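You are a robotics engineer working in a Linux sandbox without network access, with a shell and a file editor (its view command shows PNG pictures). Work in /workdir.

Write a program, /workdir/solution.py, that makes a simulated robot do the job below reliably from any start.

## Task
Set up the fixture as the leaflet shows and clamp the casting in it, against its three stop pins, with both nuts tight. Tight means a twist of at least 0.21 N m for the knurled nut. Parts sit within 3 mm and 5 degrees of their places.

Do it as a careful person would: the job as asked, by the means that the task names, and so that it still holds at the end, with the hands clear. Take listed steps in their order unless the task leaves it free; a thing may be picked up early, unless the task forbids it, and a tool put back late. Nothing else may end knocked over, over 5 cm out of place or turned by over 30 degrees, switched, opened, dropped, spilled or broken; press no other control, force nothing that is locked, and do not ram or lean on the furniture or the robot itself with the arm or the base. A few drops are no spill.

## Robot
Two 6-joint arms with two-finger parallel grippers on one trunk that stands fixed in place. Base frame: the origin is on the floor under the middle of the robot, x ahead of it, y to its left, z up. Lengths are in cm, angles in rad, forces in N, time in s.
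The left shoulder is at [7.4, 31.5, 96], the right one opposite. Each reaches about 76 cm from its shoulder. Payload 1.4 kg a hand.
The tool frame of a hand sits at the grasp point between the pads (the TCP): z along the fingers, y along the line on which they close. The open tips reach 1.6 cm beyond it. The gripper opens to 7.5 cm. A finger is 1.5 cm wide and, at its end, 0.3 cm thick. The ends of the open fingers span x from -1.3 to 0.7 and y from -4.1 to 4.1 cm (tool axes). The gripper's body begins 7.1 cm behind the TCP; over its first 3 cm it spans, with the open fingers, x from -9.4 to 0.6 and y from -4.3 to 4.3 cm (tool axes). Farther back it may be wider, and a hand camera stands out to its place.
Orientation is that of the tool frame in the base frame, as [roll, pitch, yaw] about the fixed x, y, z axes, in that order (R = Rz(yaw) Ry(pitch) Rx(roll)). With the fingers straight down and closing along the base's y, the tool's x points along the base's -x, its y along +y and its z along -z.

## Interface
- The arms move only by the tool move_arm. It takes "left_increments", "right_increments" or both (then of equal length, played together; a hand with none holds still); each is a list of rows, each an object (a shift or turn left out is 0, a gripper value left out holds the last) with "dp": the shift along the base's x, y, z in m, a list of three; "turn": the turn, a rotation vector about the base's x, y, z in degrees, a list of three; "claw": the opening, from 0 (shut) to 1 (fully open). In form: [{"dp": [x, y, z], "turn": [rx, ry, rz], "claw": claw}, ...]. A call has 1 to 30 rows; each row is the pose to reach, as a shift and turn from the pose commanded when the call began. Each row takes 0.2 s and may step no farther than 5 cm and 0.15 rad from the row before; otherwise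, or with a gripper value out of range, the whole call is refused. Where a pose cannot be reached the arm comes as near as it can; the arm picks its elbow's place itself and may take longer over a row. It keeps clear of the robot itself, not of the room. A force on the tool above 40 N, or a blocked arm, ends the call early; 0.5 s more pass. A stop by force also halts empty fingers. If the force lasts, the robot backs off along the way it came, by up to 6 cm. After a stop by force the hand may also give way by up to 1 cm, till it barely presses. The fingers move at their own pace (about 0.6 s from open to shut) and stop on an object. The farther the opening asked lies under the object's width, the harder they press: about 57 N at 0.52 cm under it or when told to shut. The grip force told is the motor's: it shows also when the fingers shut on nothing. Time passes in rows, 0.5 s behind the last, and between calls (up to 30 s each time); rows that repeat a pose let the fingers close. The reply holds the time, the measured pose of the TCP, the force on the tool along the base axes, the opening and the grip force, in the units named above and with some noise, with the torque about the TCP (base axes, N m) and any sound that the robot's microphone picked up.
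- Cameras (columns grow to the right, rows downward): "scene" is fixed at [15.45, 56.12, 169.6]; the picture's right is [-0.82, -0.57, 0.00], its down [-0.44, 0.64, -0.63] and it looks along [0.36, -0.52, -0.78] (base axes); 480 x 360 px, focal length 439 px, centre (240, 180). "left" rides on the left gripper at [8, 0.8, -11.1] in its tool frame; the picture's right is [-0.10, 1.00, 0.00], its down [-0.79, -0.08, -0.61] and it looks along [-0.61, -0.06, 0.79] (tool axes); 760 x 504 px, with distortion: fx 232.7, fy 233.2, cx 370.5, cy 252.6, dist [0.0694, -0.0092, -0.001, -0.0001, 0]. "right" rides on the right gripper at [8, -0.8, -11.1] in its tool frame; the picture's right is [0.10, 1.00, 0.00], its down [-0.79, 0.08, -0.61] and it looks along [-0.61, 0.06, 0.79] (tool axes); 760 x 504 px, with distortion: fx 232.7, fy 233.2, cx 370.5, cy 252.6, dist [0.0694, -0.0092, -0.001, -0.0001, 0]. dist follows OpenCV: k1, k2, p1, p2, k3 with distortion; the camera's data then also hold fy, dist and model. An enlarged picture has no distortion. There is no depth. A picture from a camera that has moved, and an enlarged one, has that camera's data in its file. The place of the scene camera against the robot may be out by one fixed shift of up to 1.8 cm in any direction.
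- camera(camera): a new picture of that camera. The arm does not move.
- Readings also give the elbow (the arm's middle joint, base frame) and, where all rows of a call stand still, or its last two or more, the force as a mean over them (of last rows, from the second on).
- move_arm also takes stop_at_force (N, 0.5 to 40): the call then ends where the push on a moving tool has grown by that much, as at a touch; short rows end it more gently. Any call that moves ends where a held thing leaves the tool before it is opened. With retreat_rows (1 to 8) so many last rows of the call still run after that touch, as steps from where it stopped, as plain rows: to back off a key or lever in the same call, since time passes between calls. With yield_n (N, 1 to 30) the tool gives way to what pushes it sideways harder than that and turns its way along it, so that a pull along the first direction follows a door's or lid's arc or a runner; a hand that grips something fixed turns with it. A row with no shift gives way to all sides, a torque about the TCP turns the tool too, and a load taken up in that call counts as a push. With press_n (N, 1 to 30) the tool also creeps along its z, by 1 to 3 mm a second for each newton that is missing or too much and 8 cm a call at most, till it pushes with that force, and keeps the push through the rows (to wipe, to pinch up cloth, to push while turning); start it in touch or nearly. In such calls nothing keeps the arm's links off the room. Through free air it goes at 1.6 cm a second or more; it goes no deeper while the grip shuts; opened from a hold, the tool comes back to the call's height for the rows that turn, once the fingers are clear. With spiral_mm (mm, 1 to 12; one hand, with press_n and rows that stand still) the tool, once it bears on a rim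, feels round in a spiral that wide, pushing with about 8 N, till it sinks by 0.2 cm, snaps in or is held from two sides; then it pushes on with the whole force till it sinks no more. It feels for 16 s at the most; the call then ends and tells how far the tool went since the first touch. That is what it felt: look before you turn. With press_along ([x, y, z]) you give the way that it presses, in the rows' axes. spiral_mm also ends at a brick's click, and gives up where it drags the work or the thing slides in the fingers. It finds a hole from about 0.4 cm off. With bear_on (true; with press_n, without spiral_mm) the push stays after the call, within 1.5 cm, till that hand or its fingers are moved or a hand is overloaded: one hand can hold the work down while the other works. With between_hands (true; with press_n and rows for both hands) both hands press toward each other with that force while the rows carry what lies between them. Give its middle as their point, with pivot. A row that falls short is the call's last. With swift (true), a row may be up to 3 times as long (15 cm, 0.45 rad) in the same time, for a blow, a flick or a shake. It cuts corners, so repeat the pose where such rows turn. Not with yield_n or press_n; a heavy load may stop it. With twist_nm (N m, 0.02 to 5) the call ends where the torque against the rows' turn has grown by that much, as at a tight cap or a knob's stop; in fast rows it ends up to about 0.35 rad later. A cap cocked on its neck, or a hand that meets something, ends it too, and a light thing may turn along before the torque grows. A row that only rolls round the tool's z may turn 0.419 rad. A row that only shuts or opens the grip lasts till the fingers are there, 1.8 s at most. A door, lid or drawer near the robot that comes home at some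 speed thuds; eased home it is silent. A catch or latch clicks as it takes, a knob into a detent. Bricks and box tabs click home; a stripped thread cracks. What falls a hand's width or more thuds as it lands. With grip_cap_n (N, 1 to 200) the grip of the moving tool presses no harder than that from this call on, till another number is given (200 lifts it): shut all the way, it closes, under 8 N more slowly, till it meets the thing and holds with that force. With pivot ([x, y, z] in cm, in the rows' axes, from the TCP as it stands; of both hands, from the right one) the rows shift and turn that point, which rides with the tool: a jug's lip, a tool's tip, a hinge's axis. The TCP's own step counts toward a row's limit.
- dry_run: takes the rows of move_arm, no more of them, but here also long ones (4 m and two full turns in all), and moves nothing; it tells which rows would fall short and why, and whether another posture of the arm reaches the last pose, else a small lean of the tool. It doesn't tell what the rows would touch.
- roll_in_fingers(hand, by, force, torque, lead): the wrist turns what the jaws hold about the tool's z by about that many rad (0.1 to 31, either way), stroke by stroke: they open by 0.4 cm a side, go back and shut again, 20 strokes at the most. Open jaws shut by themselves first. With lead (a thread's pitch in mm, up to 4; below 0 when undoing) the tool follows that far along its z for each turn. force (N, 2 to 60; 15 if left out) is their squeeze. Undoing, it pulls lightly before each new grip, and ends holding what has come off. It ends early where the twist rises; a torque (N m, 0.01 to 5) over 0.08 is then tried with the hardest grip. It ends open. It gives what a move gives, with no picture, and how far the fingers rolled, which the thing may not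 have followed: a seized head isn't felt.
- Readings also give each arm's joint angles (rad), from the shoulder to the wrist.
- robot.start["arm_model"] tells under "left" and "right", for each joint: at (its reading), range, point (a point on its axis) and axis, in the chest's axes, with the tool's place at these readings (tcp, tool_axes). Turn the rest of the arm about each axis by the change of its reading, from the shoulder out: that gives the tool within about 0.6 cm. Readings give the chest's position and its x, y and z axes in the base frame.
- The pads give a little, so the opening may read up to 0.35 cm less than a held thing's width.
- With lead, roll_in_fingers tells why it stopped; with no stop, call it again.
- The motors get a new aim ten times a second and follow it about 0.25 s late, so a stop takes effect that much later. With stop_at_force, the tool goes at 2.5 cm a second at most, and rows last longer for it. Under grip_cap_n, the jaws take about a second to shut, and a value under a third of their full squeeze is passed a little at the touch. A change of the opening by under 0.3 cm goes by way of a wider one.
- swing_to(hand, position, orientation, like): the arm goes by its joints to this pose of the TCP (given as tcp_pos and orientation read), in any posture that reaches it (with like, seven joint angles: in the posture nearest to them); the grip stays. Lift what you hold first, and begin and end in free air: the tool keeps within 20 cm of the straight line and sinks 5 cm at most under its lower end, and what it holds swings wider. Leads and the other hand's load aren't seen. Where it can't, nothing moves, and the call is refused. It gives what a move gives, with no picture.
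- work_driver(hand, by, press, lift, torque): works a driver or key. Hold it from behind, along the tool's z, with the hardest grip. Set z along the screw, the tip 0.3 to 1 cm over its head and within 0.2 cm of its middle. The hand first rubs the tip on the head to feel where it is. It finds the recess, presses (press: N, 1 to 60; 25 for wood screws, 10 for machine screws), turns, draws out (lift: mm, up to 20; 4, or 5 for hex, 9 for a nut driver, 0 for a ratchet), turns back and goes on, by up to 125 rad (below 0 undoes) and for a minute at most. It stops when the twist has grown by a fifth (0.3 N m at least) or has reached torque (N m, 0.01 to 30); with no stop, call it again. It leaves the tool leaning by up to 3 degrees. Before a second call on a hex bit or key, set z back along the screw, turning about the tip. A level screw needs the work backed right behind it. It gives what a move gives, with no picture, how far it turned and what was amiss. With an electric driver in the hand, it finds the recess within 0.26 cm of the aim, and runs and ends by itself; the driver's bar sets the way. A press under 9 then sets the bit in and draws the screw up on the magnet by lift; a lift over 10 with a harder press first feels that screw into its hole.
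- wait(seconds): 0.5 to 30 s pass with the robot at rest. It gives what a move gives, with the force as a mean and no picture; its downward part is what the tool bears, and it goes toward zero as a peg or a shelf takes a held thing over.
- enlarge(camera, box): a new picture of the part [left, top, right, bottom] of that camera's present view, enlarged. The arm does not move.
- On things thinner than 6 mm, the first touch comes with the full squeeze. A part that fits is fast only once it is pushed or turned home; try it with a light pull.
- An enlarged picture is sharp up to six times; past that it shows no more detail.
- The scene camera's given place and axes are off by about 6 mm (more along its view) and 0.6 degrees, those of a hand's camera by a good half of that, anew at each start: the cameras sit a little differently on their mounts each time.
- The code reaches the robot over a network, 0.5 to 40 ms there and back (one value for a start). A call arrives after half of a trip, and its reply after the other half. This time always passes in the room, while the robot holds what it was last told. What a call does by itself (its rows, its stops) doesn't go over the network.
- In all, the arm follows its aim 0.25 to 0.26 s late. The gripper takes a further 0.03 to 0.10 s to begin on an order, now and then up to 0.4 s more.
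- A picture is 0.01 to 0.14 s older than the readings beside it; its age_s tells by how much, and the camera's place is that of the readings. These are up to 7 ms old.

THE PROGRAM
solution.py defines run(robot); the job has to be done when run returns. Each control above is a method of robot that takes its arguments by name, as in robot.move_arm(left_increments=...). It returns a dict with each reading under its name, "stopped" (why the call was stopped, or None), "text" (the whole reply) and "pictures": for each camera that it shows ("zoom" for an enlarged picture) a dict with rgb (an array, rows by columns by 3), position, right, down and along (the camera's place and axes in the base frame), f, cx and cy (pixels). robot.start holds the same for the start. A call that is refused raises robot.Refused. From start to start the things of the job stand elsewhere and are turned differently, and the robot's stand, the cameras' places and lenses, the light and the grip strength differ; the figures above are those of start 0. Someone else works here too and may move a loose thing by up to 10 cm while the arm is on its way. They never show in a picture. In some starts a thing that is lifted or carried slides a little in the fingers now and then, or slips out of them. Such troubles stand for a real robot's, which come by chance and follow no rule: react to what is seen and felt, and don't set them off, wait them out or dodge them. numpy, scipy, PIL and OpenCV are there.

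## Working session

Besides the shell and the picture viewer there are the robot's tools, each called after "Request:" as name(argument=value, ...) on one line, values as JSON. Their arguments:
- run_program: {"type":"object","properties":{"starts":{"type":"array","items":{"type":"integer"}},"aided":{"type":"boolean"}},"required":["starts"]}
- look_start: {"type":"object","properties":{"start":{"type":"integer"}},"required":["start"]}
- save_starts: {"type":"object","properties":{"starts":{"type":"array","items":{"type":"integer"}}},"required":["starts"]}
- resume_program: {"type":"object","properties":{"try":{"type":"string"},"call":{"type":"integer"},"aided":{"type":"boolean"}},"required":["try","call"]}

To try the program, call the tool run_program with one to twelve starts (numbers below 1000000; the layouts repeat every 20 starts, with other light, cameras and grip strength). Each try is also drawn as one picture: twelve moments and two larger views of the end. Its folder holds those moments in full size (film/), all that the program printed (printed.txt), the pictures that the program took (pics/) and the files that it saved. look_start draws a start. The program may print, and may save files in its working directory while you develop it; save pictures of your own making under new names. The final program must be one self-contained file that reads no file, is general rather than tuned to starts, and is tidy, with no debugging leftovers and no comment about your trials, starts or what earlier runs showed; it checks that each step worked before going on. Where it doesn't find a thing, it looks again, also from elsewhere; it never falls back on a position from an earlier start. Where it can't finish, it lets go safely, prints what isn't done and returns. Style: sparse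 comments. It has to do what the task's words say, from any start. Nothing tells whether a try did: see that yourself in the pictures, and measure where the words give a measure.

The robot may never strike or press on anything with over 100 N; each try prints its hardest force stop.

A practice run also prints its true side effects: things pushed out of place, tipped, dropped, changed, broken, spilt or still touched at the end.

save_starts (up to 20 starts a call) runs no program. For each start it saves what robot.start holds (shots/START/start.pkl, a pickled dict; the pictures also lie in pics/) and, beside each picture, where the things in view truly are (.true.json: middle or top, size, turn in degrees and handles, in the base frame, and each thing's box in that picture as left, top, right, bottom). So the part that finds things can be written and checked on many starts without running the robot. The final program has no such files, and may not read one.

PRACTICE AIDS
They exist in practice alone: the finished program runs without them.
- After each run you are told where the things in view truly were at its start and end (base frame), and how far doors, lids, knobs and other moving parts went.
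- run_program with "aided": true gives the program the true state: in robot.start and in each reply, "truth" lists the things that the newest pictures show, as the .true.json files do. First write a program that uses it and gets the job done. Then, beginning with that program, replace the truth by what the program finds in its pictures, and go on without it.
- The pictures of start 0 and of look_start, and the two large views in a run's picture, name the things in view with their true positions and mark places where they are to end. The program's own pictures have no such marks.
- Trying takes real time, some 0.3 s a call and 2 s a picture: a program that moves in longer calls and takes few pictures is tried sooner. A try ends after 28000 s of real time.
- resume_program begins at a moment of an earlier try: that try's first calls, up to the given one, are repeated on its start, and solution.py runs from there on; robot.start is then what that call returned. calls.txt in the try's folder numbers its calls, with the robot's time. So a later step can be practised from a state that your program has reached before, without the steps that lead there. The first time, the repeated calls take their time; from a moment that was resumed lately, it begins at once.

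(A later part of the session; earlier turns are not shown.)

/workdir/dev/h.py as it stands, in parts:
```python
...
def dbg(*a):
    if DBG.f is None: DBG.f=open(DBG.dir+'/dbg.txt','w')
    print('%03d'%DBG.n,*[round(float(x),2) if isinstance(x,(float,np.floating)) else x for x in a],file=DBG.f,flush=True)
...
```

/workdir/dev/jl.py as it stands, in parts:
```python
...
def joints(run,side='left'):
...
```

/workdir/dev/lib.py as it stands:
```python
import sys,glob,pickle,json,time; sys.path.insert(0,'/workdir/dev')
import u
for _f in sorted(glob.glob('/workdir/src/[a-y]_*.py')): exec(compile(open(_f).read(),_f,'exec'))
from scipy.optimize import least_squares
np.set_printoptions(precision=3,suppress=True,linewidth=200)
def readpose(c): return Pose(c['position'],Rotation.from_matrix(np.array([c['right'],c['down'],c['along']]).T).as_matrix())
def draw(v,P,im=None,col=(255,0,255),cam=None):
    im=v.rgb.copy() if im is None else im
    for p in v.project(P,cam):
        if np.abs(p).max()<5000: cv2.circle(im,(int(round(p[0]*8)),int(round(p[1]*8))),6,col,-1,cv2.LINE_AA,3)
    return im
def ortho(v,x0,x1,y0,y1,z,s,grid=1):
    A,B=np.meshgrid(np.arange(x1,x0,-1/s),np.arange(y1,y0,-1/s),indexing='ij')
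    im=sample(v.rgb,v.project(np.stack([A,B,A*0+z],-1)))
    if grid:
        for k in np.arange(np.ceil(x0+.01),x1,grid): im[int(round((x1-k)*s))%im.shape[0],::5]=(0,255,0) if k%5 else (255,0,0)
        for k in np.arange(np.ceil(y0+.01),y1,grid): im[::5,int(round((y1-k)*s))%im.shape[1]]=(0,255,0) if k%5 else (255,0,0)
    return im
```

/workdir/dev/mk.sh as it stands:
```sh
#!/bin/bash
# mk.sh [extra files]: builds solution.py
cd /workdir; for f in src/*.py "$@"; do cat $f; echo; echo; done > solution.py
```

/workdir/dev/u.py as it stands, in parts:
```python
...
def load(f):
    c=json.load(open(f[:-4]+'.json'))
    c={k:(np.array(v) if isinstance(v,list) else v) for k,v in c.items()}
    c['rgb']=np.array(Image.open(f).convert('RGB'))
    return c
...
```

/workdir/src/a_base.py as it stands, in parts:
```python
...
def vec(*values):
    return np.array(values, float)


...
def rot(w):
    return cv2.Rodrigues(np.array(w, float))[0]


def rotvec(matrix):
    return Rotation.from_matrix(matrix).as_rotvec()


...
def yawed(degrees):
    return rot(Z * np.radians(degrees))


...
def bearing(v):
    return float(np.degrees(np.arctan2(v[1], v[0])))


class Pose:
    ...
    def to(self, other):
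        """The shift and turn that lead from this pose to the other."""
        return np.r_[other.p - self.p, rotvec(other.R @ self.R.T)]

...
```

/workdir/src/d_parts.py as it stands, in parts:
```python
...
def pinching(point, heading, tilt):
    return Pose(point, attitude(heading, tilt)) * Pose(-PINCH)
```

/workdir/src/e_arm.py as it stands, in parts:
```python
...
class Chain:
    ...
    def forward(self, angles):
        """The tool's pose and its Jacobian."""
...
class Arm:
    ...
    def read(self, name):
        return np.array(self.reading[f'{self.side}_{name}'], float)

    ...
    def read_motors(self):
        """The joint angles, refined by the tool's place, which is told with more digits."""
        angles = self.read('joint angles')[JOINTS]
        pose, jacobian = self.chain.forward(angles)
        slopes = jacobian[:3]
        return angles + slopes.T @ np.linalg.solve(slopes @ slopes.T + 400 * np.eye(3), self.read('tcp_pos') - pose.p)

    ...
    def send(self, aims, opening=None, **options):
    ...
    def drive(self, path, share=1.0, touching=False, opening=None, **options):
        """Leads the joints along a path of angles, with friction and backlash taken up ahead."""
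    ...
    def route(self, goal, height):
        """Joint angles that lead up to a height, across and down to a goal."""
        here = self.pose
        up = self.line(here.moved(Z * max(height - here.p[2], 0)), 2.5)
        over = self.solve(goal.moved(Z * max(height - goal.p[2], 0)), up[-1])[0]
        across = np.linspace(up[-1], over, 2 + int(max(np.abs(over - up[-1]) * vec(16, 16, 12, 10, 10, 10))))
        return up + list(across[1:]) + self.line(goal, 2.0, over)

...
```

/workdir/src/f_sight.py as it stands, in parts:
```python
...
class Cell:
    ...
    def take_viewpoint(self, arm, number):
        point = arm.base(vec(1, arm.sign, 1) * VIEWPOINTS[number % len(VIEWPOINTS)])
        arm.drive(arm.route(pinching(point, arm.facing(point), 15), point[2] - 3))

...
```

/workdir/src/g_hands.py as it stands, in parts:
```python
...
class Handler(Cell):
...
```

```bash
cd /workdir; cut -c1-200 runs/012_start0/dbg.txt
```

```text
004 lead [ 0.06  0.07 -0.02 -0.00  0.07 -0.00]
005 1 mv [ 0.08 -0.20  4.02 -0.26  0.07 -0.00] lead [-0.02  0.27 -0.04  0.26  0.00 -0.00] F [ 5.70 -2.80  0.40]
006 1 mv [-0.10  0.22 -3.82  0.62 -0.00  0.00] lead [ 0.09  0.05 -0.22 -0.36  0.01 -0.00] F [-0.80 -0.50 -1.70]
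007 1 mv [ 0.13 -0.20  3.67 -0.42 -0.01  0.00] lead [-0.04  0.25  0.11  0.06  0.01 -0.00] F [ 3.00 -1.60  0.20]
008 1 mv [-0.20  0.07 -3.03 -0.31 -0.05 -0.00] lead [ 0.15  0.18 -0.85  0.37  0.06 -0.00] F [ 8.90 -4.60  0.30]
009 3 mv [ 0.05 -0.08  3.36 -0.01  0.06 -0.00] lead [ 0.10  0.27 -0.21  0.38  0.00 -0.00] F [ 2.70 -2.20  0.90]
010 3 mv [ 0.03  0.22 -3.43  0.32 -0.07  0.00] lead [ 0.07  0.05 -0.78  0.06  0.07 -0.00] F [-8.90  4.60 -1.00]
011 3 mv [-0.06 -0.15  2.62  0.30  0.07 -0.00] lead [ 0.13  0.20  0.60 -0.24 -0.00  0.00] F [ 0.00  0.50  0.70]
012 3 mv [ 0.05  0.28 -2.86 -0.11  0.10  0.00] lead [ 0.08 -0.08 -0.54 -0.13 -0.11 -0.00] F [-10.10   5.00  -1.30]
013 10 mv [ 0.07 -0.17  3.08 -0.42  0.01 -0.00] lead [ 0.01  0.09  0.38  0.29 -0.12  0.00] F [ 3.70 -1.70  0.30]
014 10 mv [-0.06  0.21 -4.56  1.10 -0.13  0.00] lead [ 0.07 -0.12  0.94 -0.81  0.01 -0.00] F [ 1.40 -1.00  0.40]
015 10 mv [-0.04 -0.16  4.46 -0.87  0.01 -0.00] lead [ 0.11  0.05  0.48  0.06  0.00 -0.00] F [ 4.40 -2.30  0.50]
016 10 mv [ 0.13  0.20 -3.22  0.50  0.11 -0.00] lead [-0.01 -0.15 -0.30 -0.43 -0.11 -0.00] F [-5.80  4.10 -1.40]
017 1 mv [-0.11 -0.68  2.61 -1.63 -0.12  0.00] lead [ 0.10 -1.47  1.08 -0.80  0.00 -0.00] F [ 7.50 -3.50  0.60]
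018 1 mv [ 0.03  0.22 -2.02  0.91 -0.01  0.00] lead [ 0.07  0.32 -0.90  0.29  0.01 -0.00] F [-4.10  2.90 -1.20]
019 1 mv [ 0.09 -0.66  2.87 -1.28  0.12 -0.00] lead [-0.02 -1.02  0.22 -0.43 -0.11 -0.00] F [ 9.00 -4.70  0.40]
020 1 mv [-0.10  0.27 -2.39  1.14 -0.12  0.00] lead [ 0.08  0.70 -1.39  0.44  0.01 -0.00] F [-4.30  2.00 -1.30]
021 3 mv [ 0.01 -0.20  1.53 -0.77 -0.00  0.00] lead [ 0.07 -1.09  1.08 -0.79  0.01 -0.00] F [ 5.90 -2.50  0.70]
022 3 mv [-0.00  0.27 -2.47  0.84  0.00 -0.00] lead [ 0.07  0.64 -0.45  0.37  0.01 -0.00] F [-6.30  2.70 -0.90]
023 3 mv [ 0.05 -0.28  2.76 -0.89  0.02 -0.00] lead [ 0.02 -1.09  0.79 -0.73 -0.01  0.00] F [ 6.80 -2.30 -0.60]
024 3 mv [ 0.02  0.24 -2.66  0.89 -0.00  0.00] lead [ 0.01  0.67 -0.55  0.37 -0.00  0.00] F [-6.10  3.60 -1.10]
025 10 mv [-0.06 -0.32  2.87 -0.98 -0.02  0.00] lead [ 0.07 -1.01  0.58 -0.65  0.01 -0.00] F [ 2.50 -1.00  0.10]
026 10 mv [ 0.02  0.31 -3.10  1.10 -0.00  0.00] lead [ 0.05  0.68 -0.32  0.25  0.02 -0.00] F [-7.30  4.10 -1.20]
027 10 mv [-0.05 -0.32  3.20 -1.11  0.01 -0.00] lead [ 0.10 -1.00  0.48 -0.64  0.01 -0.00] F [ 5.80 -4.20  0.10]
028 10 mv [-0.00  0.30 -3.01  0.96  0.00 -0.00] lead [ 0.10  0.70 -0.52  0.40  0.00 -0.00] F [-6.60  3.40 -0.70]
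029 1 mv [ 0.12  3.01 -0.09  0.01  0.11  0.00] lead [-0.02  0.68 -0.42  0.39 -0.11 -0.00] F [-0.60  0.10  1.10]
030 1 mv [-0.08 -0.73 -0.02  0.23 -0.12  0.12] lead [ 0.07 -1.59 -0.41  0.16  0.01 -0.12] F [-2.20  1.10 -3.00]
031 1 mv [-0.04  0.28 -0.60  0.37  0.13 -0.12] lead [ 0.11  1.13  0.20 -0.21 -0.11 -0.00] F [-2.70  1.60 -0.20]
032 1 mv [ 0.12 -0.57  0.45 -0.20 -0.12 -0.00] lead [-0.01 -1.30 -0.26 -0.01  0.00 -0.00] F [11.10 -4.80 -0.40]
033 3 mv [ 0.04  0.89 -0.23  0.02 -0.01  0.00] lead [-0.04  0.81 -0.03 -0.03  0.01 -0.00] F [-10.50   5.70   0.10]
034 3 mv [-0.15 -0.19 -0.72  0.60  0.01 -0.00] lead [ 0.11 -1.99  0.69 -0.63  0.00 -0.00] F [-2.60  0.70 -2.20]
035 3 mv [ 0.09  0.31  0.12 -0.29  0.12 -0.00] lead [ 0.02  0.70  0.57 -0.34 -0.12  0.00] F [-3.60  2.30  1.00]
036 3 mv [-0.05 -1.21  0.57 -0.22 -0.02  0.00] lead [ 0.07 -1.09 -0.00 -0.12 -0.10 -0.00] F [11.60 -6.30 -0.20]
037 10 mv [ 0.02  0.95  0.43 -0.27 -0.18  0.00] lead [ 0.05  0.96 -0.43  0.15  0.08 -0.00] F [-5.80  2.80 -0.30]
038 10 mv [ 0.06 -0.78 -0.62  0.77  0.07 -0.00] lead [-0.01 -1.26  0.19 -0.61  0.00 -0.00] F [ 7.20 -2.70 -1.00]
039 10 mv [ 0.04  0.92  0.41 -0.91 -0.01  0.00] lead [-0.05  0.82 -0.22  0.29  0.01 -0.00] F [ 2.20 -1.30  0.50]
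040 10 mv [-0.02 -0.92 -0.21  0.55  0.01 -0.00] lead [-0.02 -1.26 -0.02 -0.25  0.01 -0.00] F [-3.10  1.60 -2.30]
041 small mv [ 0.05 -0.32  0.18 -0.15  0.02 -0.00] lead [ 0.03 -0.94  0.05 -0.10  0.14  0.00] F [ 7.70 -3.90  0.60]
042 small mv [-0.02 -0.05  0.04  0.01 -0.03  0.01] lead [ 0.15 -0.89  0.26 -0.11  0.31 -0.00] F [ 9.40 -5.20  0.70]
043 small mv [-0.06 -0.13  0.62 -0.21  0.02 -0.00] lead [ 0.30 -0.76 -0.11  0.10  0.45 -0.00] F [11.90 -5.40  0.10]
044 small mv [ 0.13 -0.01  0.26 -0.07 -0.01  0.00] lead [ 0.27 -0.75 -0.12  0.17  0.60 -0.00] F [ 6.70 -3.20  0.60]
045 small mv [ 0.07 -0.03  0.24  0.20  0.24 -0.00] lead [ 0.30 -0.72 -0.11 -0.03  0.51  0.00] F [-1.50  0.70 -1.00]
046 small mv [ 0.08 -0.05  0.03  0.00  0.09  0.01] lead [ 0.32 -0.66  0.11 -0.03  0.57 -0.00] F [ 3.60 -2.50  0.10]
047 small mv [ 0.07 -0.06  0.23 -0.08  0.17  0.00] lead [ 0.35 -0.61  0.12  0.05  0.55 -0.00] F [ 7.00 -3.20  0.40]
048 small mv [ 0.17  0.02  0.01 -0.00  0.24 -0.00] lead [ 0.28 -0.62  0.37  0.05  0.46 -0.00] F [ 4.50 -1.70  0.80]
049 small mv [ 0.06 -0.04  0.40  0.02  0.19 -0.06] lead [ 0.32 -0.59  0.21  0.03  0.42  0.06] F [ 4.80 -2.00  0.70]
050 small mv [ 0.11  0.02  0.10 -0.02  0.27  0.06] lead [ 0.31 -0.61  0.36  0.05  0.30 -0.00] F [ 4.60 -1.00  0.30]
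051 small mv [ 0.21  0.01  1.08 -0.42  0.35 -0.06] lead [ 0.20 -0.62 -0.47  0.48  0.10  0.06] F [-3.70  3.20 -1.00]
052 small mv [ 0.10 -0.12  0.15 -0.08  0.06  0.06] lead [ 0.20 -0.50 -0.36  0.55  0.19  0.00] F [ 5.70 -1.90 -0.70]
053 small mv [-0.04  0.08 -0.14  0.10 -0.08  0.01] lead [ 0.14 -0.58 -0.47  0.45  0.12 -0.00] F [ 0.40  0.50 -1.50]
054 small mv [ 0.02  0.05 -0.38  0.29  0.03 -0.01] lead [ 0.02 -0.63 -0.34  0.16 -0.06  0.00] F [-2.30  2.10 -0.70]
055 small mv [-0.04 -0.03 -0.30  0.17 -0.02  0.00] lead [-0.03 -0.60 -0.30 -0.01 -0.19 -0.00] F [-3.60  1.40 -1.40]
056 small mv [-0.24  0.11 -0.76  0.22 -0.23 -0.00] lead [ 0.10 -0.72  0.21 -0.23 -0.11 -0.00] F [-7.40  4.50 -1.50]
057 small mv [ 0.08 -0.03 -0.43  0.22  0.01 -0.00] lead [-0.08 -0.68  0.39 -0.45 -0.28  0.00] F [-2.90  2.30 -1.70]
058 small mv [-0.09 -0.01  0.04 -0.08 -0.18  0.00] lead [-0.09 -0.67  0.11 -0.37 -0.25  0.00] F [-4.00  2.70 -1.30]
059 small mv [-0.05 -0.05 -0.56  0.27 -0.23  0.00] lead [-0.13 -0.62  0.42 -0.64 -0.17 -0.00] F [ 5.00 -2.30 -0.20]
060 small mv [ 0.02 -0.03 -0.29 -0.10 -0.00 -0.06] lead [-0.25 -0.60  0.46 -0.53 -0.31  0.06] F [ 7.10 -3.10 -0.40]
061 small mv [-0.10  0.06 -0.03 -0.01 -0.29  0.06] lead [-0.25 -0.66  0.24 -0.53 -0.17 -0.00] F [-1.10 -0.50  0.30]
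062 small mv [-0.08  0.03 -0.08  0.02 -0.09 -0.01] lead [-0.28 -0.69  0.07 -0.55 -0.23  0.00] F [-1.50  0.80 -0.60]
063 small mv [-0.06 -0.10  0.10 -0.71 -0.13  0.00] lead [-0.31 -0.59 -0.28  0.16 -0.25 -0.00] F [ 4.70 -3.40  0.30]
064 small mv [-0.02  0.19 -0.94  0.56  0.01 -0.00] lead [-0.40 -0.78  0.41 -0.40 -0.40  0.00] F [-6.30  3.60 -1.50]
```

```bash
cd /workdir; cat > /tmp/a.py <<'E'
exec(open('/workdir/dev/jl.py').read().split("if __name__")[0])
np.set_printoptions(precision=2,formatter={'float':lambda x:'%6.2f'%x})
for run in ('runs/011_start0','runs/011_start21'):
  a,o=joints(run)
  rows=[]
  for p,c in zip(o[1:],o[2:]):
    mv=np.degrees(c[2]-p[2])
    if (np.abs(mv[1:4])>0.25).all() and len(c[1])<6: rows.append((c[0],mv,np.degrees(c[1][-1]-c[2]),c[2],p[1][-1],c[1]))
  S=np.sign([r[1] for r in rows]);L=np.array([r[2] for r in rows])
  fr=np.array([np.linalg.lstsq(np.c_[np.ones(len(S)),S[:,k]],L[:,k],rcond=None)[0] for k in range(6)]);print(fr.T)
  for r,s in zip(rows,S):
    e=np.radians(fr[:,0]+fr[:,1]*s-r[2]);P,J=a.chain.forward(r[3]);Rr=yawed(bearing(P.p-a.chain.points[0]))
    x=J@e;m=J@(r[5][-1]-r[4])
    print(r[0],'err mm/deg',Rr.T@x[:3]*10,np.degrees(Rr.T@x[3:]),' move',Rr.T@m[:3]*10,np.degrees(Rr.T@m[3:]))
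E
python /tmp/a.py
```

```text
[[  0.01  -0.21   0.18  -0.26  -0.03   0.01]
 [  0.27   0.77   0.12   0.19   0.32   0.31]]
5 err mm/deg [ -0.62  -0.54   0.92] [ -0.38  -0.13  -0.09]  move [  5.85   1.67  -7.58] [  1.37  -1.21   1.12]
7 err mm/deg [ -1.63   0.26  -2.21] [ -0.02  -0.10   0.16]  move [  0.32   9.28   5.29] [  1.14   0.09   0.51]
11 err mm/deg [  0.11  -0.40   0.46] [ -0.06  -0.09   0.01]  move [  2.24   5.21  13.23] [ -0.39  -1.63   0.39]
16 err mm/deg [ -0.05   0.33  -3.10] [  0.14   0.26   0.19]  move [ -3.01 -17.51  13.94] [ -2.04  -0.67  -3.16]
17 err mm/deg [  0.76  -0.95   2.19] [ -0.24  -0.25  -0.21]  move [  4.29  26.97 -13.02] [  1.83   0.55   4.78]
18 err mm/deg [  0.02  -0.34  -0.25] [ -0.03   0.19   0.01]  move [  8.69  -3.13  12.86] [  2.64  -1.95  -0.42]
19 err mm/deg [  0.36   0.03  -1.17] [ -0.15   0.00   0.05]  move [ -6.99   1.14   2.79] [ -3.33   0.45   0.10]
29 err mm/deg [ -2.17  -0.38  -2.98] [ -0.24   0.28  -0.07]  move [ 19.79  -5.42  55.21] [  5.25  -7.26  -2.51]
30 err mm/deg [  0.59   0.85   3.14] [  0.03  -0.34  -0.12]  move [-26.44   1.86 -55.38] [ -6.27   7.31   3.46]
31 err mm/deg [ -0.78  -0.35  -0.66] [  0.01   0.10   0.05]  move [ 13.28   3.79   5.47] [  0.16  -2.86  -2.36]
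40 err mm/deg [ -0.46  -0.25   2.78] [  0.28  -0.05  -0.07]  move [ 11.54  29.02 -11.34] [  0.38  -1.64   6.36]
42 err mm/deg [  1.16   0.23   2.14] [  0.00  -0.11  -0.11]  move [ 15.25  11.40   9.14] [ -2.10  -2.94   4.31]
52 err mm/deg [ -0.32   0.97   2.11] [  0.19   0.01   0.12]  move [  8.96 -21.15 -11.26] [ -2.23  -1.03   2.46]
56 err mm/deg [  1.26  -0.31   0.68] [  0.17  -0.09  -0.02]  move [ -2.19  13.48 -13.90] [  1.08   1.78   1.03]
60 err mm/deg [ -1.03   1.62  -2.02] [ -0.04   0.29   0.16]  move [ -3.26   9.37  22.35] [ -1.19   1.46  -0.04]
61 err mm/deg [  1.76   1.00   0.61] [ -0.12  -0.05   0.13]  move [  1.98  -6.30 -11.38] [  1.57  -2.79   0.99]
62 err mm/deg [ -0.31   0.38  -1.57] [  0.08   0.13  -0.03]  move [  3.72  11.71  -4.21] [  0.72   1.02  -0.65]
63 err mm/deg [  1.10  -0.52  -0.63] [  0.01  -0.18  -0.00]  move [ -3.95 -13.64   3.97] [ -1.18  -0.99   0.52]
68 err mm/deg [  0.43   0.36  -0.94] [ -0.02   0.06  -0.11]  move [ -1.58   0.30 -12.75] [ -0.80   1.44   0.04]
73 err mm/deg [ -1.28  -0.92  -0.86] [ -0.09   0.16   0.12]  move [ 15.98 -14.52  13.42] [ -3.46  -2.85  -0.16]
74 err mm/deg [ -0.76  -1.47  -1.23] [  0.18  -0.03  -0.18]  move [-13.20  22.54   7.83] [  3.35   0.44   1.13]
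77 err mm/deg [  0.31  -0.61   1.94] [  0.10  -0.05   0.12]  move [  3.09   0.98 -17.74] [  0.39   0.74   1.56]
[[ -0.05  -0.01  -0.15  -0.03  -0.10  -0.01]
 [  0.30   0.68   0.30   0.18   0.46   0.27]]
6 err mm/deg [ -0.58  -0.83  -4.70] [ -0.11   0.60   0.17]  move [ -2.05   6.37  26.46] [ -1.58  -0.29  -0.90]
7 err mm/deg [  0.08   0.11  -3.24] [  0.08   0.07  -0.06]  move [  0.25   9.65   5.35] [  1.24   0.09   0.55]
16 err mm/deg [  0.54  -1.05  -4.47] [  0.14   0.05  -0.10]  move [ -2.06 -17.67  21.34] [ -2.03  -1.39  -3.23]
17 err mm/deg [ -1.01  -0.26   1.65] [ -0.10   0.08   0.08]  move [  4.89  26.49 -15.54] [  1.87   0.48   4.73]
18 err mm/deg [ -1.11   1.22   0.21] [  0.01   0.29  -0.01]  move [  8.80  -3.95  12.95] [  2.42  -1.98  -0.19]
19 err mm/deg [ -0.09  -1.37  -1.47] [  0.18  -0.17  -0.08]  move [ -7.62   2.77   4.34] [ -3.32   0.44  -0.17]
21 err mm/deg [ -2.39   0.82  -2.08] [ -0.13   0.41   0.11]  move [ 10.18  -0.17  -3.51] [  1.48  -1.56   4.02]
24 err mm/deg [  1.48   0.65   3.59] [ -0.05  -0.27   0.05]  move [ -4.90   0.16 -19.35] [  0.44   2.24  -1.06]
29 err mm/deg [ -0.33  -1.54  -0.94] [ -0.00  -0.03  -0.11]  move [ 18.75  -5.80  55.48] [  5.25  -7.14  -2.45]
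30 err mm/deg [ -0.07  -0.70  -0.10] [ -0.10  -0.02   0.02]  move [-24.26   0.60 -52.17] [ -6.26   7.02   3.26]
31 err mm/deg [ -1.99  -0.10  -0.49] [ -0.11   0.41   0.03]  move [ 11.67   3.54   3.84] [  0.07  -2.52  -2.06]
32 err mm/deg [  1.36   0.69   0.58] [  0.07  -0.42  -0.00]  move [-13.35  -8.07   6.49] [  0.75   2.08   1.52]
35 err mm/deg [ -0.32   0.30  -0.63] [  0.11   0.28  -0.14]  move [  6.61   5.05   6.93] [  1.01  -1.46  -0.18]
38 err mm/deg [  2.45  -0.29   1.92] [  0.09  -0.59  -0.15]  move [-15.02  17.30  -9.54] [  3.72   3.57   2.24]
40 err mm/deg [ -1.35   0.60   1.77] [  0.08   0.04   0.12]  move [ 12.16  28.80  -8.22] [  0.38  -1.99   6.50]
41 err mm/deg [  3.19  -0.42   4.38] [ -0.23  -1.12   0.19]  move [-19.55 -27.94   1.52] [ -0.62   3.74  -6.25]
42 err mm/deg [ -1.93   0.23  -4.22] [ -0.01   0.66   0.08]  move [ 12.24  10.79   8.82] [ -2.04  -2.42   4.35]
43 err mm/deg [  3.60   0.70  11.32] [ -0.02  -1.52   0.15]  move [-12.61  -8.82 -14.72] [  2.68   2.83  -4.04]
45 err mm/deg [ -1.30   0.45  -0.56] [  0.09   0.32  -0.10]  move [ 11.07  12.82   2.06] [  1.30  -2.22   0.63]
56 err mm/deg [ -0.71  -0.30   0.55] [  0.05   0.10  -0.15]  move [ -0.12  14.77  -6.81] [  1.23   0.93   1.45]
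60 err mm/deg [ -1.19   0.41  -2.75] [  0.10   0.43   0.20]  move [ -1.28   9.39  24.21] [ -1.19   1.00  -0.05]
61 err mm/deg [  1.20   0.41   5.12] [ -0.01  -0.38   0.06]  move [  0.93  -6.49 -17.00] [  2.05  -1.92   0.92]
62 err mm/deg [ -0.61   0.26   0.58] [ -0.26   0.10  -0.15]  move [  5.74  12.35   3.68] [  0.73  -0.01  -0.58]
63 err mm/deg [  0.51  -0.28   1.80] [  0.09  -0.16  -0.20]  move [ -5.60 -14.53  -0.55] [ -1.82  -0.15   0.26]
71 err mm/deg [ -0.67   0.37  -2.10] [  0.07   0.51  -0.06]  move [ 18.70  -2.48  41.83] [ -2.12  -6.04   1.75]
72 err mm/deg [  2.50  -0.24   3.16] [  0.15  -0.54   0.22]  move [-23.14  -3.68 -43.39] [  2.99   7.15  -2.37]
73 err mm/deg [ -0.06  -0.67  -0.13] [ -0.12   0.29  -0.04]  move [ 16.62 -14.25  15.37] [ -3.37  -3.21  -0.12]
74 err mm/deg [ -0.97   0.19  -4.34] [ -0.10   0.43  -0.06]  move [-13.38  22.82  -1.28] [  3.35   1.35   1.09]
76 err mm/deg [  0.42   0.59  -4.71] [  0.00   0.17  -0.05]  move [-11.29 -19.48  21.24] [ -1.70   0.99  -3.98]
```

```bash
cd /workdir; cat > dev/x2.py <<'E'
def run(robot):
    c=Handler(robot);rng=np.random.default_rng(1)
    for a in (c.right,c.left): c.take_viewpoint(a,0)
    arm=c.left
    arm.base=Pose(-vec(52,-0.5,76))
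    def sync(a):
        p=a.chain.forward(a.motors)[0]
        a.reading=robot.swing_to(hand=a.side,position=list(p.p),orientation=list(Rotation.from_matrix(p.R).as_euler('xyz')))
        a.aim=a.motors.copy();a.motors=a.read_motors();dbg('lead',np.degrees(a.aim-a.motors))
    g=pinching(vec(6,3.5,14),-20,38)
    arm.drive(arm.route(g,14));sync(arm)
    def series(tag,d,shares,count):
        d=np.radians(d)
        arm.send(list(arm.aim+4*d*np.linspace(0,1,6)[1:,None]))
        for i in range(count):
            m=arm.motors;arm.send(list(arm.aim+d*np.array(shares)[:,None]));dbg(tag,'mv',np.degrees(arm.motors-m),'lead',np.degrees(arm.aim-arm.motors),'F',arm.read('wrist_force'),arm.reading['t'])
    d=np.array([.3,.5,.5,.5,.5,.5]);e=np.array([0,-.5,1,-.5,0,0])
    series('rot1',d,[1],8);series('rot10',-d,np.linspace(.1,1,10),8)
    series('ease',d,[.7,.9,.96,.99,1,1],8);series('rep',-d,[1,1,1,1],8)
    series('lin1',e,[1],6);series('lin1b',-e,[1],6)
E
dev/mk.sh dev/x2.py dev/h.py
```

```text
(no output)
```

Request:
run_program(starts=[0])

```text
start 0: the program ran to its end; ended at 81 s after 54 calls; force stops 0; side effects: none; picture: runs/013_start0/film.png
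truly, at the start (base frame, cm): rest pad middle [53.3, 31.7, 76.0], turned -90.0 degrees; rest pad middle [53.3, 22.7, 76.0], turned -90.0 degrees; rest pad middle [58.7, 27.2, 76.0], turned -90.0 degrees; stop pin middle [58.7, 31.7, 77.3], turned -90.0 degrees; stop pin middle [58.8, 18.3, 77.3], turned -90.0 degrees; stop pin middle [53.3, 18.3, 77.3], turned -90.0 degrees; heel post middle [53.3, 27.2, 77.1], turned -90.0 degrees; heel post middle [58.7, 22.8, 77.1], turned -90.0 degrees; master casting middle [46.4, -25.6, 76.3], turned -85.0 degrees; strap clamp middle [56.1, -38.3, 76.2], turned -96.0 degrees; thick washer middle [53.4, 39.5, 76.1], turned -90.0 degrees; strap clamp middle [55.5, -43.6, 76.2], turned -93.0 degrees; thick washer middle [58.6, 39.5, 76.1], turned -90.0 degrees; knurled nut middle [44.8, 31.2, 74.9], turned -106.0 degrees; knurled nut middle [40.6, 16.6, 74.9], turned -86.0 degrees
truly, at the end (base frame, cm): rest pad middle [53.3, 31.7, 76.0], turned -90.0 degrees; rest pad middle [53.3, 22.7, 76.0], turned -90.0 degrees; rest pad middle [58.7, 27.2, 76.0], turned -90.0 degrees; stop pin middle [58.7, 31.7, 77.3], turned -90.0 degrees; stop pin middle [58.8, 18.3, 77.3], turned -90.0 degrees; stop pin middle [53.3, 18.3, 77.3], turned -90.0 degrees; heel post middle [53.3, 27.2, 77.1], turned -90.0 degrees; heel post middle [58.7, 22.8, 77.1], turned -90.0 degrees; master casting middle [46.4, -25.6, 76.3], turned -85.0 degrees; strap clamp middle [56.1, -38.3, 76.2], turned -96.0 degrees; thick washer middle [53.4, 39.5, 76.1], turned -90.0 degrees; strap clamp middle [55.5, -43.6, 76.2], turned -93.0 degrees; thick washer middle [58.6, 39.5, 76.1], turned -90.0 degrees; knurled nut middle [44.8, 31.2, 74.9], turned -106.0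 degrees; knurled nut middle [40.6, 16.6, 74.9], turned -86.0 degrees; leaflet middle [81.2, -5.2, 87.3], turned -84.0 degrees
```

```bash
cd /workdir; cut -c1-200 runs/013_start0/dbg.txt
```

```text
004 lead [ 0.08  0.12 -0.11 -0.00  0.01 -0.00]
006 rot1 mv [ 0.38  0.49  0.29  0.88  0.58  0.40] lead [ 0.23  0.75  0.59  0.23  0.44  0.49] F [ 1.10  0.70  1.70] 14.2
007 rot1 mv [ 0.23  0.33  1.05  0.34  0.40  0.57] lead [ 0.30  0.92  0.04  0.40  0.54  0.42] F [ 3.90 -2.10  0.70] 14.9
008 rot1 mv [ 0.29  0.48  0.27  0.40  0.69  0.40] lead [ 0.31  0.94  0.27  0.50  0.35  0.52] F [ 0.80 -0.40  1.20] 15.7
009 rot1 mv [ 0.31  0.39  1.10  0.41  0.51  0.63] lead [ 0.31  1.05 -0.32  0.58  0.34  0.39] F [-6.70  4.50  0.40] 16.5
010 rot1 mv [ 0.50  0.73  0.03  0.70  0.63  0.46] lead [ 0.11  0.82  0.15  0.38  0.21  0.43] F [ 0.70  0.50  0.80] 17.2
011 rot1 mv [ 0.12  0.75 -0.01  0.82  0.17  0.51] lead [ 0.29  0.57  0.66  0.07  0.53  0.42] F [ 0.80  0.80  0.90] 18.0
012 rot1 mv [ 0.38  0.22  1.00  0.26  0.64  0.51] lead [ 0.21  0.85  0.16  0.31  0.40  0.40] F [ 1.00 -0.90  0.90] 18.7
013 rot1 mv [ 0.28  0.56  0.16  0.62  0.46  0.52] lead [ 0.24  0.79  0.50  0.19  0.43  0.39] F [ 2.10 -0.80  0.90] 19.4
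015 rot10 mv [-0.42 -0.40 -0.99 -0.76 -0.80 -0.69] lead [-0.20 -1.27  0.24 -0.62 -0.05 -0.22] F [-0.90  0.20 -1.90] 23.5
016 rot10 mv [-0.24 -0.73 -0.24 -1.02 -0.17 -0.40] lead [-0.26 -1.04 -0.03 -0.10 -0.38 -0.32] F [ 3.80 -2.30 -0.80] 26.1
017 rot10 mv [-0.26 -0.22 -0.69  0.02 -0.64 -0.40] lead [-0.30 -1.32  0.16 -0.62 -0.25 -0.42] F [ 0.80 -0.50 -1.20] 28.6
018 rot10 mv [-0.34 -0.67 -0.10 -0.77 -0.45 -0.40] lead [-0.26 -1.15 -0.23 -0.35 -0.30 -0.52] F [-0.10 -2.00 -1.60] 31.2
019 rot10 mv [-0.30 -0.49 -0.90 -0.25 -0.62 -0.92] lead [-0.26 -1.16  0.16 -0.60 -0.18 -0.10] F [ 2.50 -1.70 -1.00] 33.7
020 rot10 mv [-0.32 -0.49 -0.17 -0.70 -0.58 -0.40] lead [-0.24 -1.17 -0.17 -0.40 -0.09 -0.20] F [ 0.90 -0.90 -0.80] 36.3
021 rot10 mv [-0.23 -0.53 -0.36 -0.70 -0.36 -0.40] lead [-0.31 -1.14 -0.30 -0.20 -0.23 -0.30] F [ 0.80 -1.50 -2.00] 38.8
022 rot10 mv [-0.31 -0.44 -0.79 -0.28 -0.34 -0.52] lead [-0.30 -1.19 -0.01 -0.42 -0.40 -0.29] F [ 1.10 -0.40 -0.60] 41.4
024 ease mv [ 0.27  0.41  0.93  0.64  0.42  0.40] lead [ 0.32  0.85  0.13  0.24  0.54  0.38] F [ 0.80 -0.20  0.70] 44.6
025 ease mv [ 0.34  0.54  0.64  0.52  0.73  0.80] lead [ 0.28  0.81 -0.01  0.23  0.31  0.08] F [-2.00  2.90  1.00] 46.4
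026 ease mv [ 0.36  0.57  0.19  0.08  0.58  0.29] lead [ 0.22  0.74  0.30  0.64  0.23  0.29] F [-0.20  0.50  0.90] 48.1
027 ease mv [ 0.31  0.45  1.01  0.81  0.40  0.52] lead [ 0.21  0.79 -0.21  0.33  0.34  0.28] F [ 0.50  0.00  1.20] 49.9
028 ease mv [ 0.27  0.56  0.09  0.65  0.41  0.46] lead [ 0.24  0.74  0.19  0.18  0.43  0.32] F [ 1.40  0.10  1.20] 51.6
029 ease mv [ 0.34  0.28  1.03  0.18  0.52  0.40] lead [ 0.20  0.95 -0.34  0.51  0.41  0.42] F [-0.30  0.70  0.80] 53.4
030 ease mv [ 0.26  0.42  0.50  0.49  0.58  0.69] lead [ 0.24  1.03 -0.34  0.52  0.33  0.23] F [-1.30 -0.30  0.40] 55.1
031 ease mv [ 0.23  0.78  0.07  1.00  0.38  0.40] lead [ 0.31  0.75  0.09  0.02  0.45  0.33] F [-0.50  0.90  0.90] 56.9
033 rep mv [-0.26 -0.51 -0.12 -0.81 -0.45 -0.52] lead [-0.35 -0.96 -0.62 -0.17 -0.40 -0.28] F [ 1.20 -1.50 -2.10] 59.7
034 rep mv [-0.34 -0.43 -0.77 -0.36 -0.42 -0.46] lead [-0.31 -1.03 -0.35 -0.31 -0.48 -0.32] F [-0.30 -1.10 -1.50] 61.1
035 rep mv [-0.31 -0.41 -0.95 -0.20 -0.74 -0.52] lead [-0.30 -1.12  0.10 -0.61 -0.24 -0.31] F [ 1.70 -1.90 -0.60] 62.4
036 rep mv [-0.23 -0.30 -0.43 -0.54 -0.27 -0.40] lead [-0.37 -1.33  0.03 -0.57 -0.48 -0.40] F [ 2.60 -1.30 -1.80] 63.8
037 rep mv [-0.51 -0.63 -0.01 -0.46 -0.80 -0.63] lead [-0.16 -1.19 -0.46 -0.61 -0.17 -0.27] F [ 0.00 -1.70 -0.80] 65.1
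038 rep mv [-0.14 -0.28 -0.94 -0.32 -0.20 -0.45] lead [-0.32 -1.42 -0.02 -0.79 -0.47 -0.32] F [-0.20  0.50 -1.40] 66.5
039 rep mv [-0.46 -0.63 -0.23 -0.71 -0.90 -0.63] lead [-0.17 -1.28 -0.29 -0.57 -0.07 -0.19] F [ 1.90 -2.20 -1.10] 67.8
040 rep mv [-0.18 -0.56 -0.38 -0.47 -0.17 -0.40] lead [-0.29 -1.22 -0.41 -0.60 -0.40 -0.29] F [ 0.20 -0.40 -1.40] 69.2
042 lin1 mv [-0.06 -0.72  1.17 -0.47 -0.01  0.00] lead [-0.24 -1.02  0.70 -0.81 -0.38 -0.29] F [ 6.10 -3.80  0.70] 71.4
043 lin1 mv [ 0.06 -0.34  1.06 -0.63  0.02 -0.00] lead [-0.29 -1.17  0.63 -0.69 -0.40 -0.29] F [ 5.50 -3.20  0.20] 72.2
044 lin1 mv [-0.04 -0.53  0.91 -0.46 -0.02  0.01] lead [-0.25 -1.15  0.73 -0.72 -0.38 -0.29] F [ 4.80 -3.10  0.80] 72.9
045 lin1 mv [-0.03 -0.64  1.26 -0.66 -0.11 -0.00] lead [-0.22 -1.01  0.47 -0.57 -0.27 -0.29] F [ 4.50 -3.40  0.50] 73.7
046 lin1 mv [ 0.01 -0.43  0.83 -0.36  0.11 -0.00] lead [-0.23 -1.08  0.64 -0.70 -0.39 -0.29] F [ 4.40 -2.80  1.20] 74.4
047 lin1 mv [-0.02 -0.55  1.12 -0.61 -0.11 -0.00] lead [-0.21 -1.04  0.52 -0.59 -0.28 -0.29] F [ 7.10 -3.80  0.70] 75.1
049 lin1b mv [-0.08  0.50 -1.29  0.72 -0.12  0.00] lead [-0.20  0.76 -0.52  0.27 -0.28 -0.29] F [-6.10  3.10 -1.10] 77.4
050 lin1b mv [ 0.03  0.60 -1.10  0.44  0.11  0.00] lead [-0.22  0.66 -0.42  0.33 -0.39 -0.29] F [-8.20  2.60 -1.50] 78.1
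051 lin1b mv [-0.01  0.41 -0.86  0.40  0.00 -0.00] lead [-0.21  0.75 -0.56  0.43 -0.39 -0.29] F [-5.80  2.60 -1.60] 78.9
052 lin1b mv [-0.02  0.49 -0.92  0.52 -0.11 -0.00] lead [-0.19  0.75 -0.64  0.41 -0.28 -0.29] F [-5.90  3.40 -1.30] 79.6
053 lin1b mv [ 0.03  0.53 -1.20  0.63  0.11  0.00] lead [-0.21  0.72 -0.44  0.28 -0.39 -0.29] F [-5.10  2.90 -1.00] 80.4
054 lin1b mv [-0.00  0.48 -0.92  0.44 -0.11  0.00] lead [-0.21  0.74 -0.52  0.34 -0.28 -0.29] F [-5.30  3.50 -1.80] 81.1
```

```bash
cd /workdir; cat > /tmp/a.py <<'E'
exec(open('/workdir/dev/jl.py').read().split("if __name__")[0])
np.set_printoptions(precision=2,formatter={'float':lambda x:'%6.2f'%x})
a,o=joints('runs/013_start0')
start,log=pickle.load(open('runs/013_start0/log.pkl','rb'))
fp=np.radians([.26,.82,.5,.4,.4,.38]);fn=np.radians([-.27,-1.12,-.5,-.62,-.3,-.3])
for c in o:
    if c[0] in list(range(6,14))+list(range(24,32)): f=fp
    elif c[0] in list(range(15,23))+list(range(33,41)): f=fn
    else: continue
    P=a.chain.forward(c[1][-1])[0];Q=a.chain.forward(c[2]+f)[0]
    e=Rotation.from_matrix(P.R).as_euler('xyz');e2=Rotation.from_matrix(Q.R).as_euler('xyz')
    print(c[0],'pos err mm',(Q.p-P.p)*10,'eul cmd',' '.join('%.4f'%x for x in e),'err',' '.join('%7.4f'%x for x in (e2-e+np.pi)%(2*np.pi)-np.pi),'quant',' '.join('%7.4f'%x for x in e.round(2)-e))
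E
python /tmp/a.py
```

```text
6 pos err mm [ -0.47  -0.08  -0.37] eul cmd 3.0943 0.5416 2.7985 err -0.0010 -0.0027 -0.0031 quant -0.0043 -0.0016  0.0015
7 pos err mm [ -1.70   1.07  -1.73] eul cmd 3.0851 0.5177 2.8004 err  0.0006 -0.0066 -0.0007 quant  0.0049  0.0023 -0.0004
8 pos err mm [ -0.07   0.92  -0.04] eul cmd 3.0754 0.4941 2.8022 err -0.0022 -0.0002 -0.0019 quant  0.0046 -0.0041 -0.0022
9 pos err mm [ -2.18   2.03  -2.17] eul cmd 3.0654 0.4706 2.8039 err -0.0028 -0.0068 -0.0001 quant  0.0046 -0.0006 -0.0039
10 pos err mm [ -1.99   0.26  -1.78] eul cmd 3.0549 0.4474 2.8055 err -0.0053 -0.0057 -0.0044 quant -0.0049  0.0026  0.0045
11 pos err mm [ -0.99   0.54  -1.69] eul cmd 3.0441 0.4244 2.8070 err  0.0002 -0.0077 -0.0009 quant -0.0041 -0.0044  0.0030
12 pos err mm [ -1.97   0.78  -1.53] eul cmd 3.0330 0.4015 2.8085 err -0.0020 -0.0068 -0.0019 quant -0.0030 -0.0015  0.0015
13 pos err mm [ -0.97   0.26  -0.43] eul cmd 3.0215 0.3789 2.8100 err -0.0005 -0.0043 -0.0009 quant -0.0015  0.0011  0.0000
15 pos err mm [  2.82  -1.72   2.73] eul cmd 3.0754 0.4941 2.8022 err  0.0059  0.0093  0.0008 quant  0.0046 -0.0041 -0.0022
16 pos err mm [  3.99  -2.02   4.19] eul cmd 3.0851 0.5177 2.8004 err  0.0030  0.0187  0.0027 quant  0.0049  0.0023 -0.0004
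17 pos err mm [  2.14  -1.88   1.99] eul cmd 3.0943 0.5415 2.7985 err  0.0040  0.0079  0.0029 quant -0.0043 -0.0015  0.0015
18 pos err mm [  1.92  -1.20   1.69] eul cmd 3.1032 0.5656 2.7965 err  0.0043  0.0088  0.0057 quant -0.0032  0.0044  0.0035
19 pos err mm [  2.48  -1.58   3.68] eul cmd 3.1116 0.5898 2.7943 err  0.0021  0.0108 -0.0028 quant -0.0016  0.0002 -0.0043
20 pos err mm [  1.81  -1.32   1.96] eul cmd 3.1195 0.6141 2.7920 err  0.0041  0.0082 -0.0006 quant  0.0005 -0.0041 -0.0020
21 pos err mm [  1.82  -1.72   1.86] eul cmd 3.1270 0.6387 2.7895 err  0.0033  0.0102  0.0006 quant  0.0030  0.0013  0.0005
22 pos err mm [  2.32  -1.33   2.84] eul cmd 3.1340 0.6634 2.7868 err  0.0002  0.0109  0.0004 quant -0.0040 -0.0034  0.0032
24 pos err mm [ -1.87   1.32  -2.09] eul cmd 3.0943 0.5416 2.7985 err  0.0006 -0.0088  0.0002 quant -0.0043 -0.0016  0.0015
25 pos err mm [ -2.56   1.79  -3.17] eul cmd 3.0851 0.5177 2.8004 err -0.0012 -0.0113  0.0051 quant  0.0049  0.0023 -0.0004
26 pos err mm [ -0.11   0.09  -1.48] eul cmd 3.0754 0.4941 2.8022 err -0.0022  0.0000  0.0009 quant  0.0046 -0.0041 -0.0022
27 pos err mm [ -3.51   1.70  -4.15] eul cmd 3.0654 0.4706 2.8039 err -0.0035 -0.0135 -0.0003 quant  0.0046 -0.0006 -0.0039
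28 pos err mm [ -2.40   1.08  -2.58] eul cmd 3.0549 0.4474 2.8055 err -0.0015 -0.0103 -0.0002 quant -0.0049  0.0026  0.0045
29 pos err mm [ -3.35   1.42  -3.07] eul cmd 3.0441 0.4244 2.8070 err -0.0026 -0.0103 -0.0028 quant -0.0041 -0.0044  0.0030
30 pos err mm [ -2.92   1.73  -2.30] eul cmd 3.0330 0.4015 2.8085 err -0.0023 -0.0081  0.0016 quant -0.0030 -0.0015  0.0015
31 pos err mm [ -3.22   2.36  -2.88] eul cmd 3.0215 0.3789 2.8100 err -0.0025 -0.0147  0.0005 quant -0.0015  0.0011  0.0000
33 pos err mm [  1.10  -1.21   1.39] eul cmd 3.0754 0.4941 2.8022 err  0.0000  0.0087 -0.0009 quant  0.0046 -0.0041 -0.0022
34 pos err mm [  1.88  -0.98   2.16] eul cmd 3.0851 0.5177 2.8004 err -0.0008  0.0100  0.0008 quant  0.0049  0.0023 -0.0004
35 pos err mm [  2.18  -1.84   3.45] eul cmd 3.0943 0.5416 2.7985 err  0.0033  0.0102  0.0008 quant -0.0043 -0.0016  0.0015
36 pos err mm [  1.72  -1.62   1.31] eul cmd 3.1032 0.5656 2.7965 err -0.0005  0.0069  0.0011 quant -0.0032  0.0044  0.0035
37 pos err mm [  0.43   0.55  -0.47] eul cmd 3.1116 0.5898 2.7943 err  0.0018 -0.0007  0.0012 quant -0.0016  0.0002 -0.0043
38 pos err mm [  0.88  -0.56  -0.15] eul cmd 3.1196 0.6142 2.7920 err -0.0027  0.0007 -0.0005 quant  0.0004 -0.0042 -0.0020
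39 pos err mm [  0.97  -0.03  -0.25] eul cmd 3.1270 0.6387 2.7895 err  0.0028  0.0010 -0.0004 quant  0.0030  0.0013  0.0005
40 pos err mm [  0.34  -0.03  -0.39] eul cmd 3.1340 0.6634 2.7868 err -0.0020  0.0002 -0.0006 quant -0.0040 -0.0034  0.0032
```

```bash
cd /workdir; cat > /tmp/a.py <<'E'
exec(open('/workdir/dev/jl.py').read().split("if __name__")[0])
np.set_printoptions(precision=3,formatter={'float':lambda x:'%6.3f'%x})
D=[]
for run in ('runs/013_start0','runs/012_start0'):
    a,o=joints(run)
    for p,c in zip(o[2:],o[3:]):
        Ps=[a.chain.forward(q) for q in c[1]]
        D.append((p[2],c[1],[P for P,J in Ps],[np.linalg.inv(J) for P,J in Ps],c[2],a.chain.forward(p[1][-1])[0]))
def score(f):
    A=[np.array([q+Ji@P.to(f(P,P0)) for q,P,Ji in zip(Q,Ps,Js)]) for q0,Q,Ps,Js,q1,P0 in D]
    out=[]
    for k in range(6):
        def res(x):
            r=[]
            for d,aa in zip(D,A):
                q=d[0][k]
                for v in aa[:,k]: q=min(max(q,v-x[0]-x[1]),v-x[0]+x[1])
                r.append(q-d[4][k])
            return np.degrees(r)
        out.append(np.sqrt(np.mean(least_squares(res,[0,.006],x_scale=.01).fun**2)))
    return np.array(out)
R=Rotation
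print('none',score(lambda P,P0:P))
for s in (.01,.005,.002,.001,np.radians(1),np.radians(.5),np.radians(.1)):
    print('euler',s,score(lambda P,P0:Pose(P.p,R.from_euler('xyz',np.round(R.from_matrix(P.R).as_euler('xyz')/s)*s).as_matrix())))
    print('turn ',s,score(lambda P,P0:Pose(P.p,rot(np.round(rotvec(P.R@P0.R.T)/s)*s)@P0.R)))
for s in (.01,.001):
    print('quat',s,score(lambda P,P0:Pose(P.p,R.from_quat(np.round(R.from_matrix(P.R).as_quat()/s)*s).as_matrix())))
for s in (.1,.2,.05): print('pos',s,score(lambda P,P0:Pose(np.round(P.p/s)*s,P.R)))
E
python /tmp/a.py
```

```text
none [ 0.067  0.153  0.369  0.277  0.101  0.060]
euler 0.01 [ 0.079  0.177  0.414  0.326  0.201  0.122]
turn  0.01 [ 0.076  0.184  0.370  0.263  0.151  0.077]
euler 0.005 [ 0.071  0.184  0.369  0.284  0.130  0.078]
turn  0.005 [ 0.068  0.149  0.391  0.243  0.111  0.068]
euler 0.002 [ 0.066  0.153  0.370  0.267  0.106  0.065]
turn  0.002 [ 0.067  0.150  0.360  0.267  0.102  0.060]
euler 0.001 [ 0.067  0.154  0.367  0.272  0.102  0.061]
turn  0.001 [ 0.067  0.158  0.369  0.272  0.101  0.061]
euler 0.017453292519943295 [ 0.091  0.285  0.636  0.476  0.247  0.195]
turn  0.017453292519943295 [ 0.067  0.203  0.466  0.393  0.118  0.140]
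euler 0.008726646259971648 [ 0.077  0.166  0.363  0.270  0.164  0.111]
turn  0.008726646259971648 [ 0.068  0.150  0.349  0.248  0.117  0.068]
euler 0.0017453292519943296 [ 0.066  0.161  0.373  0.277  0.101  0.063]
turn  0.0017453292519943296 [ 0.067  0.161  0.367  0.274  0.105  0.063]
quat 0.01 [ 0.088  0.317  0.884  0.512  0.226  0.214]
quat 0.001 [ 0.067  0.145  0.364  0.262  0.109  0.069]
pos 0.1 [ 0.071  0.183  0.373  0.267  0.102  0.062]
pos 0.2 [ 0.073  0.213  0.426  0.286  0.101  0.068]
pos 0.05 [ 0.068  0.151  0.365  0.267  0.101  0.062]
```

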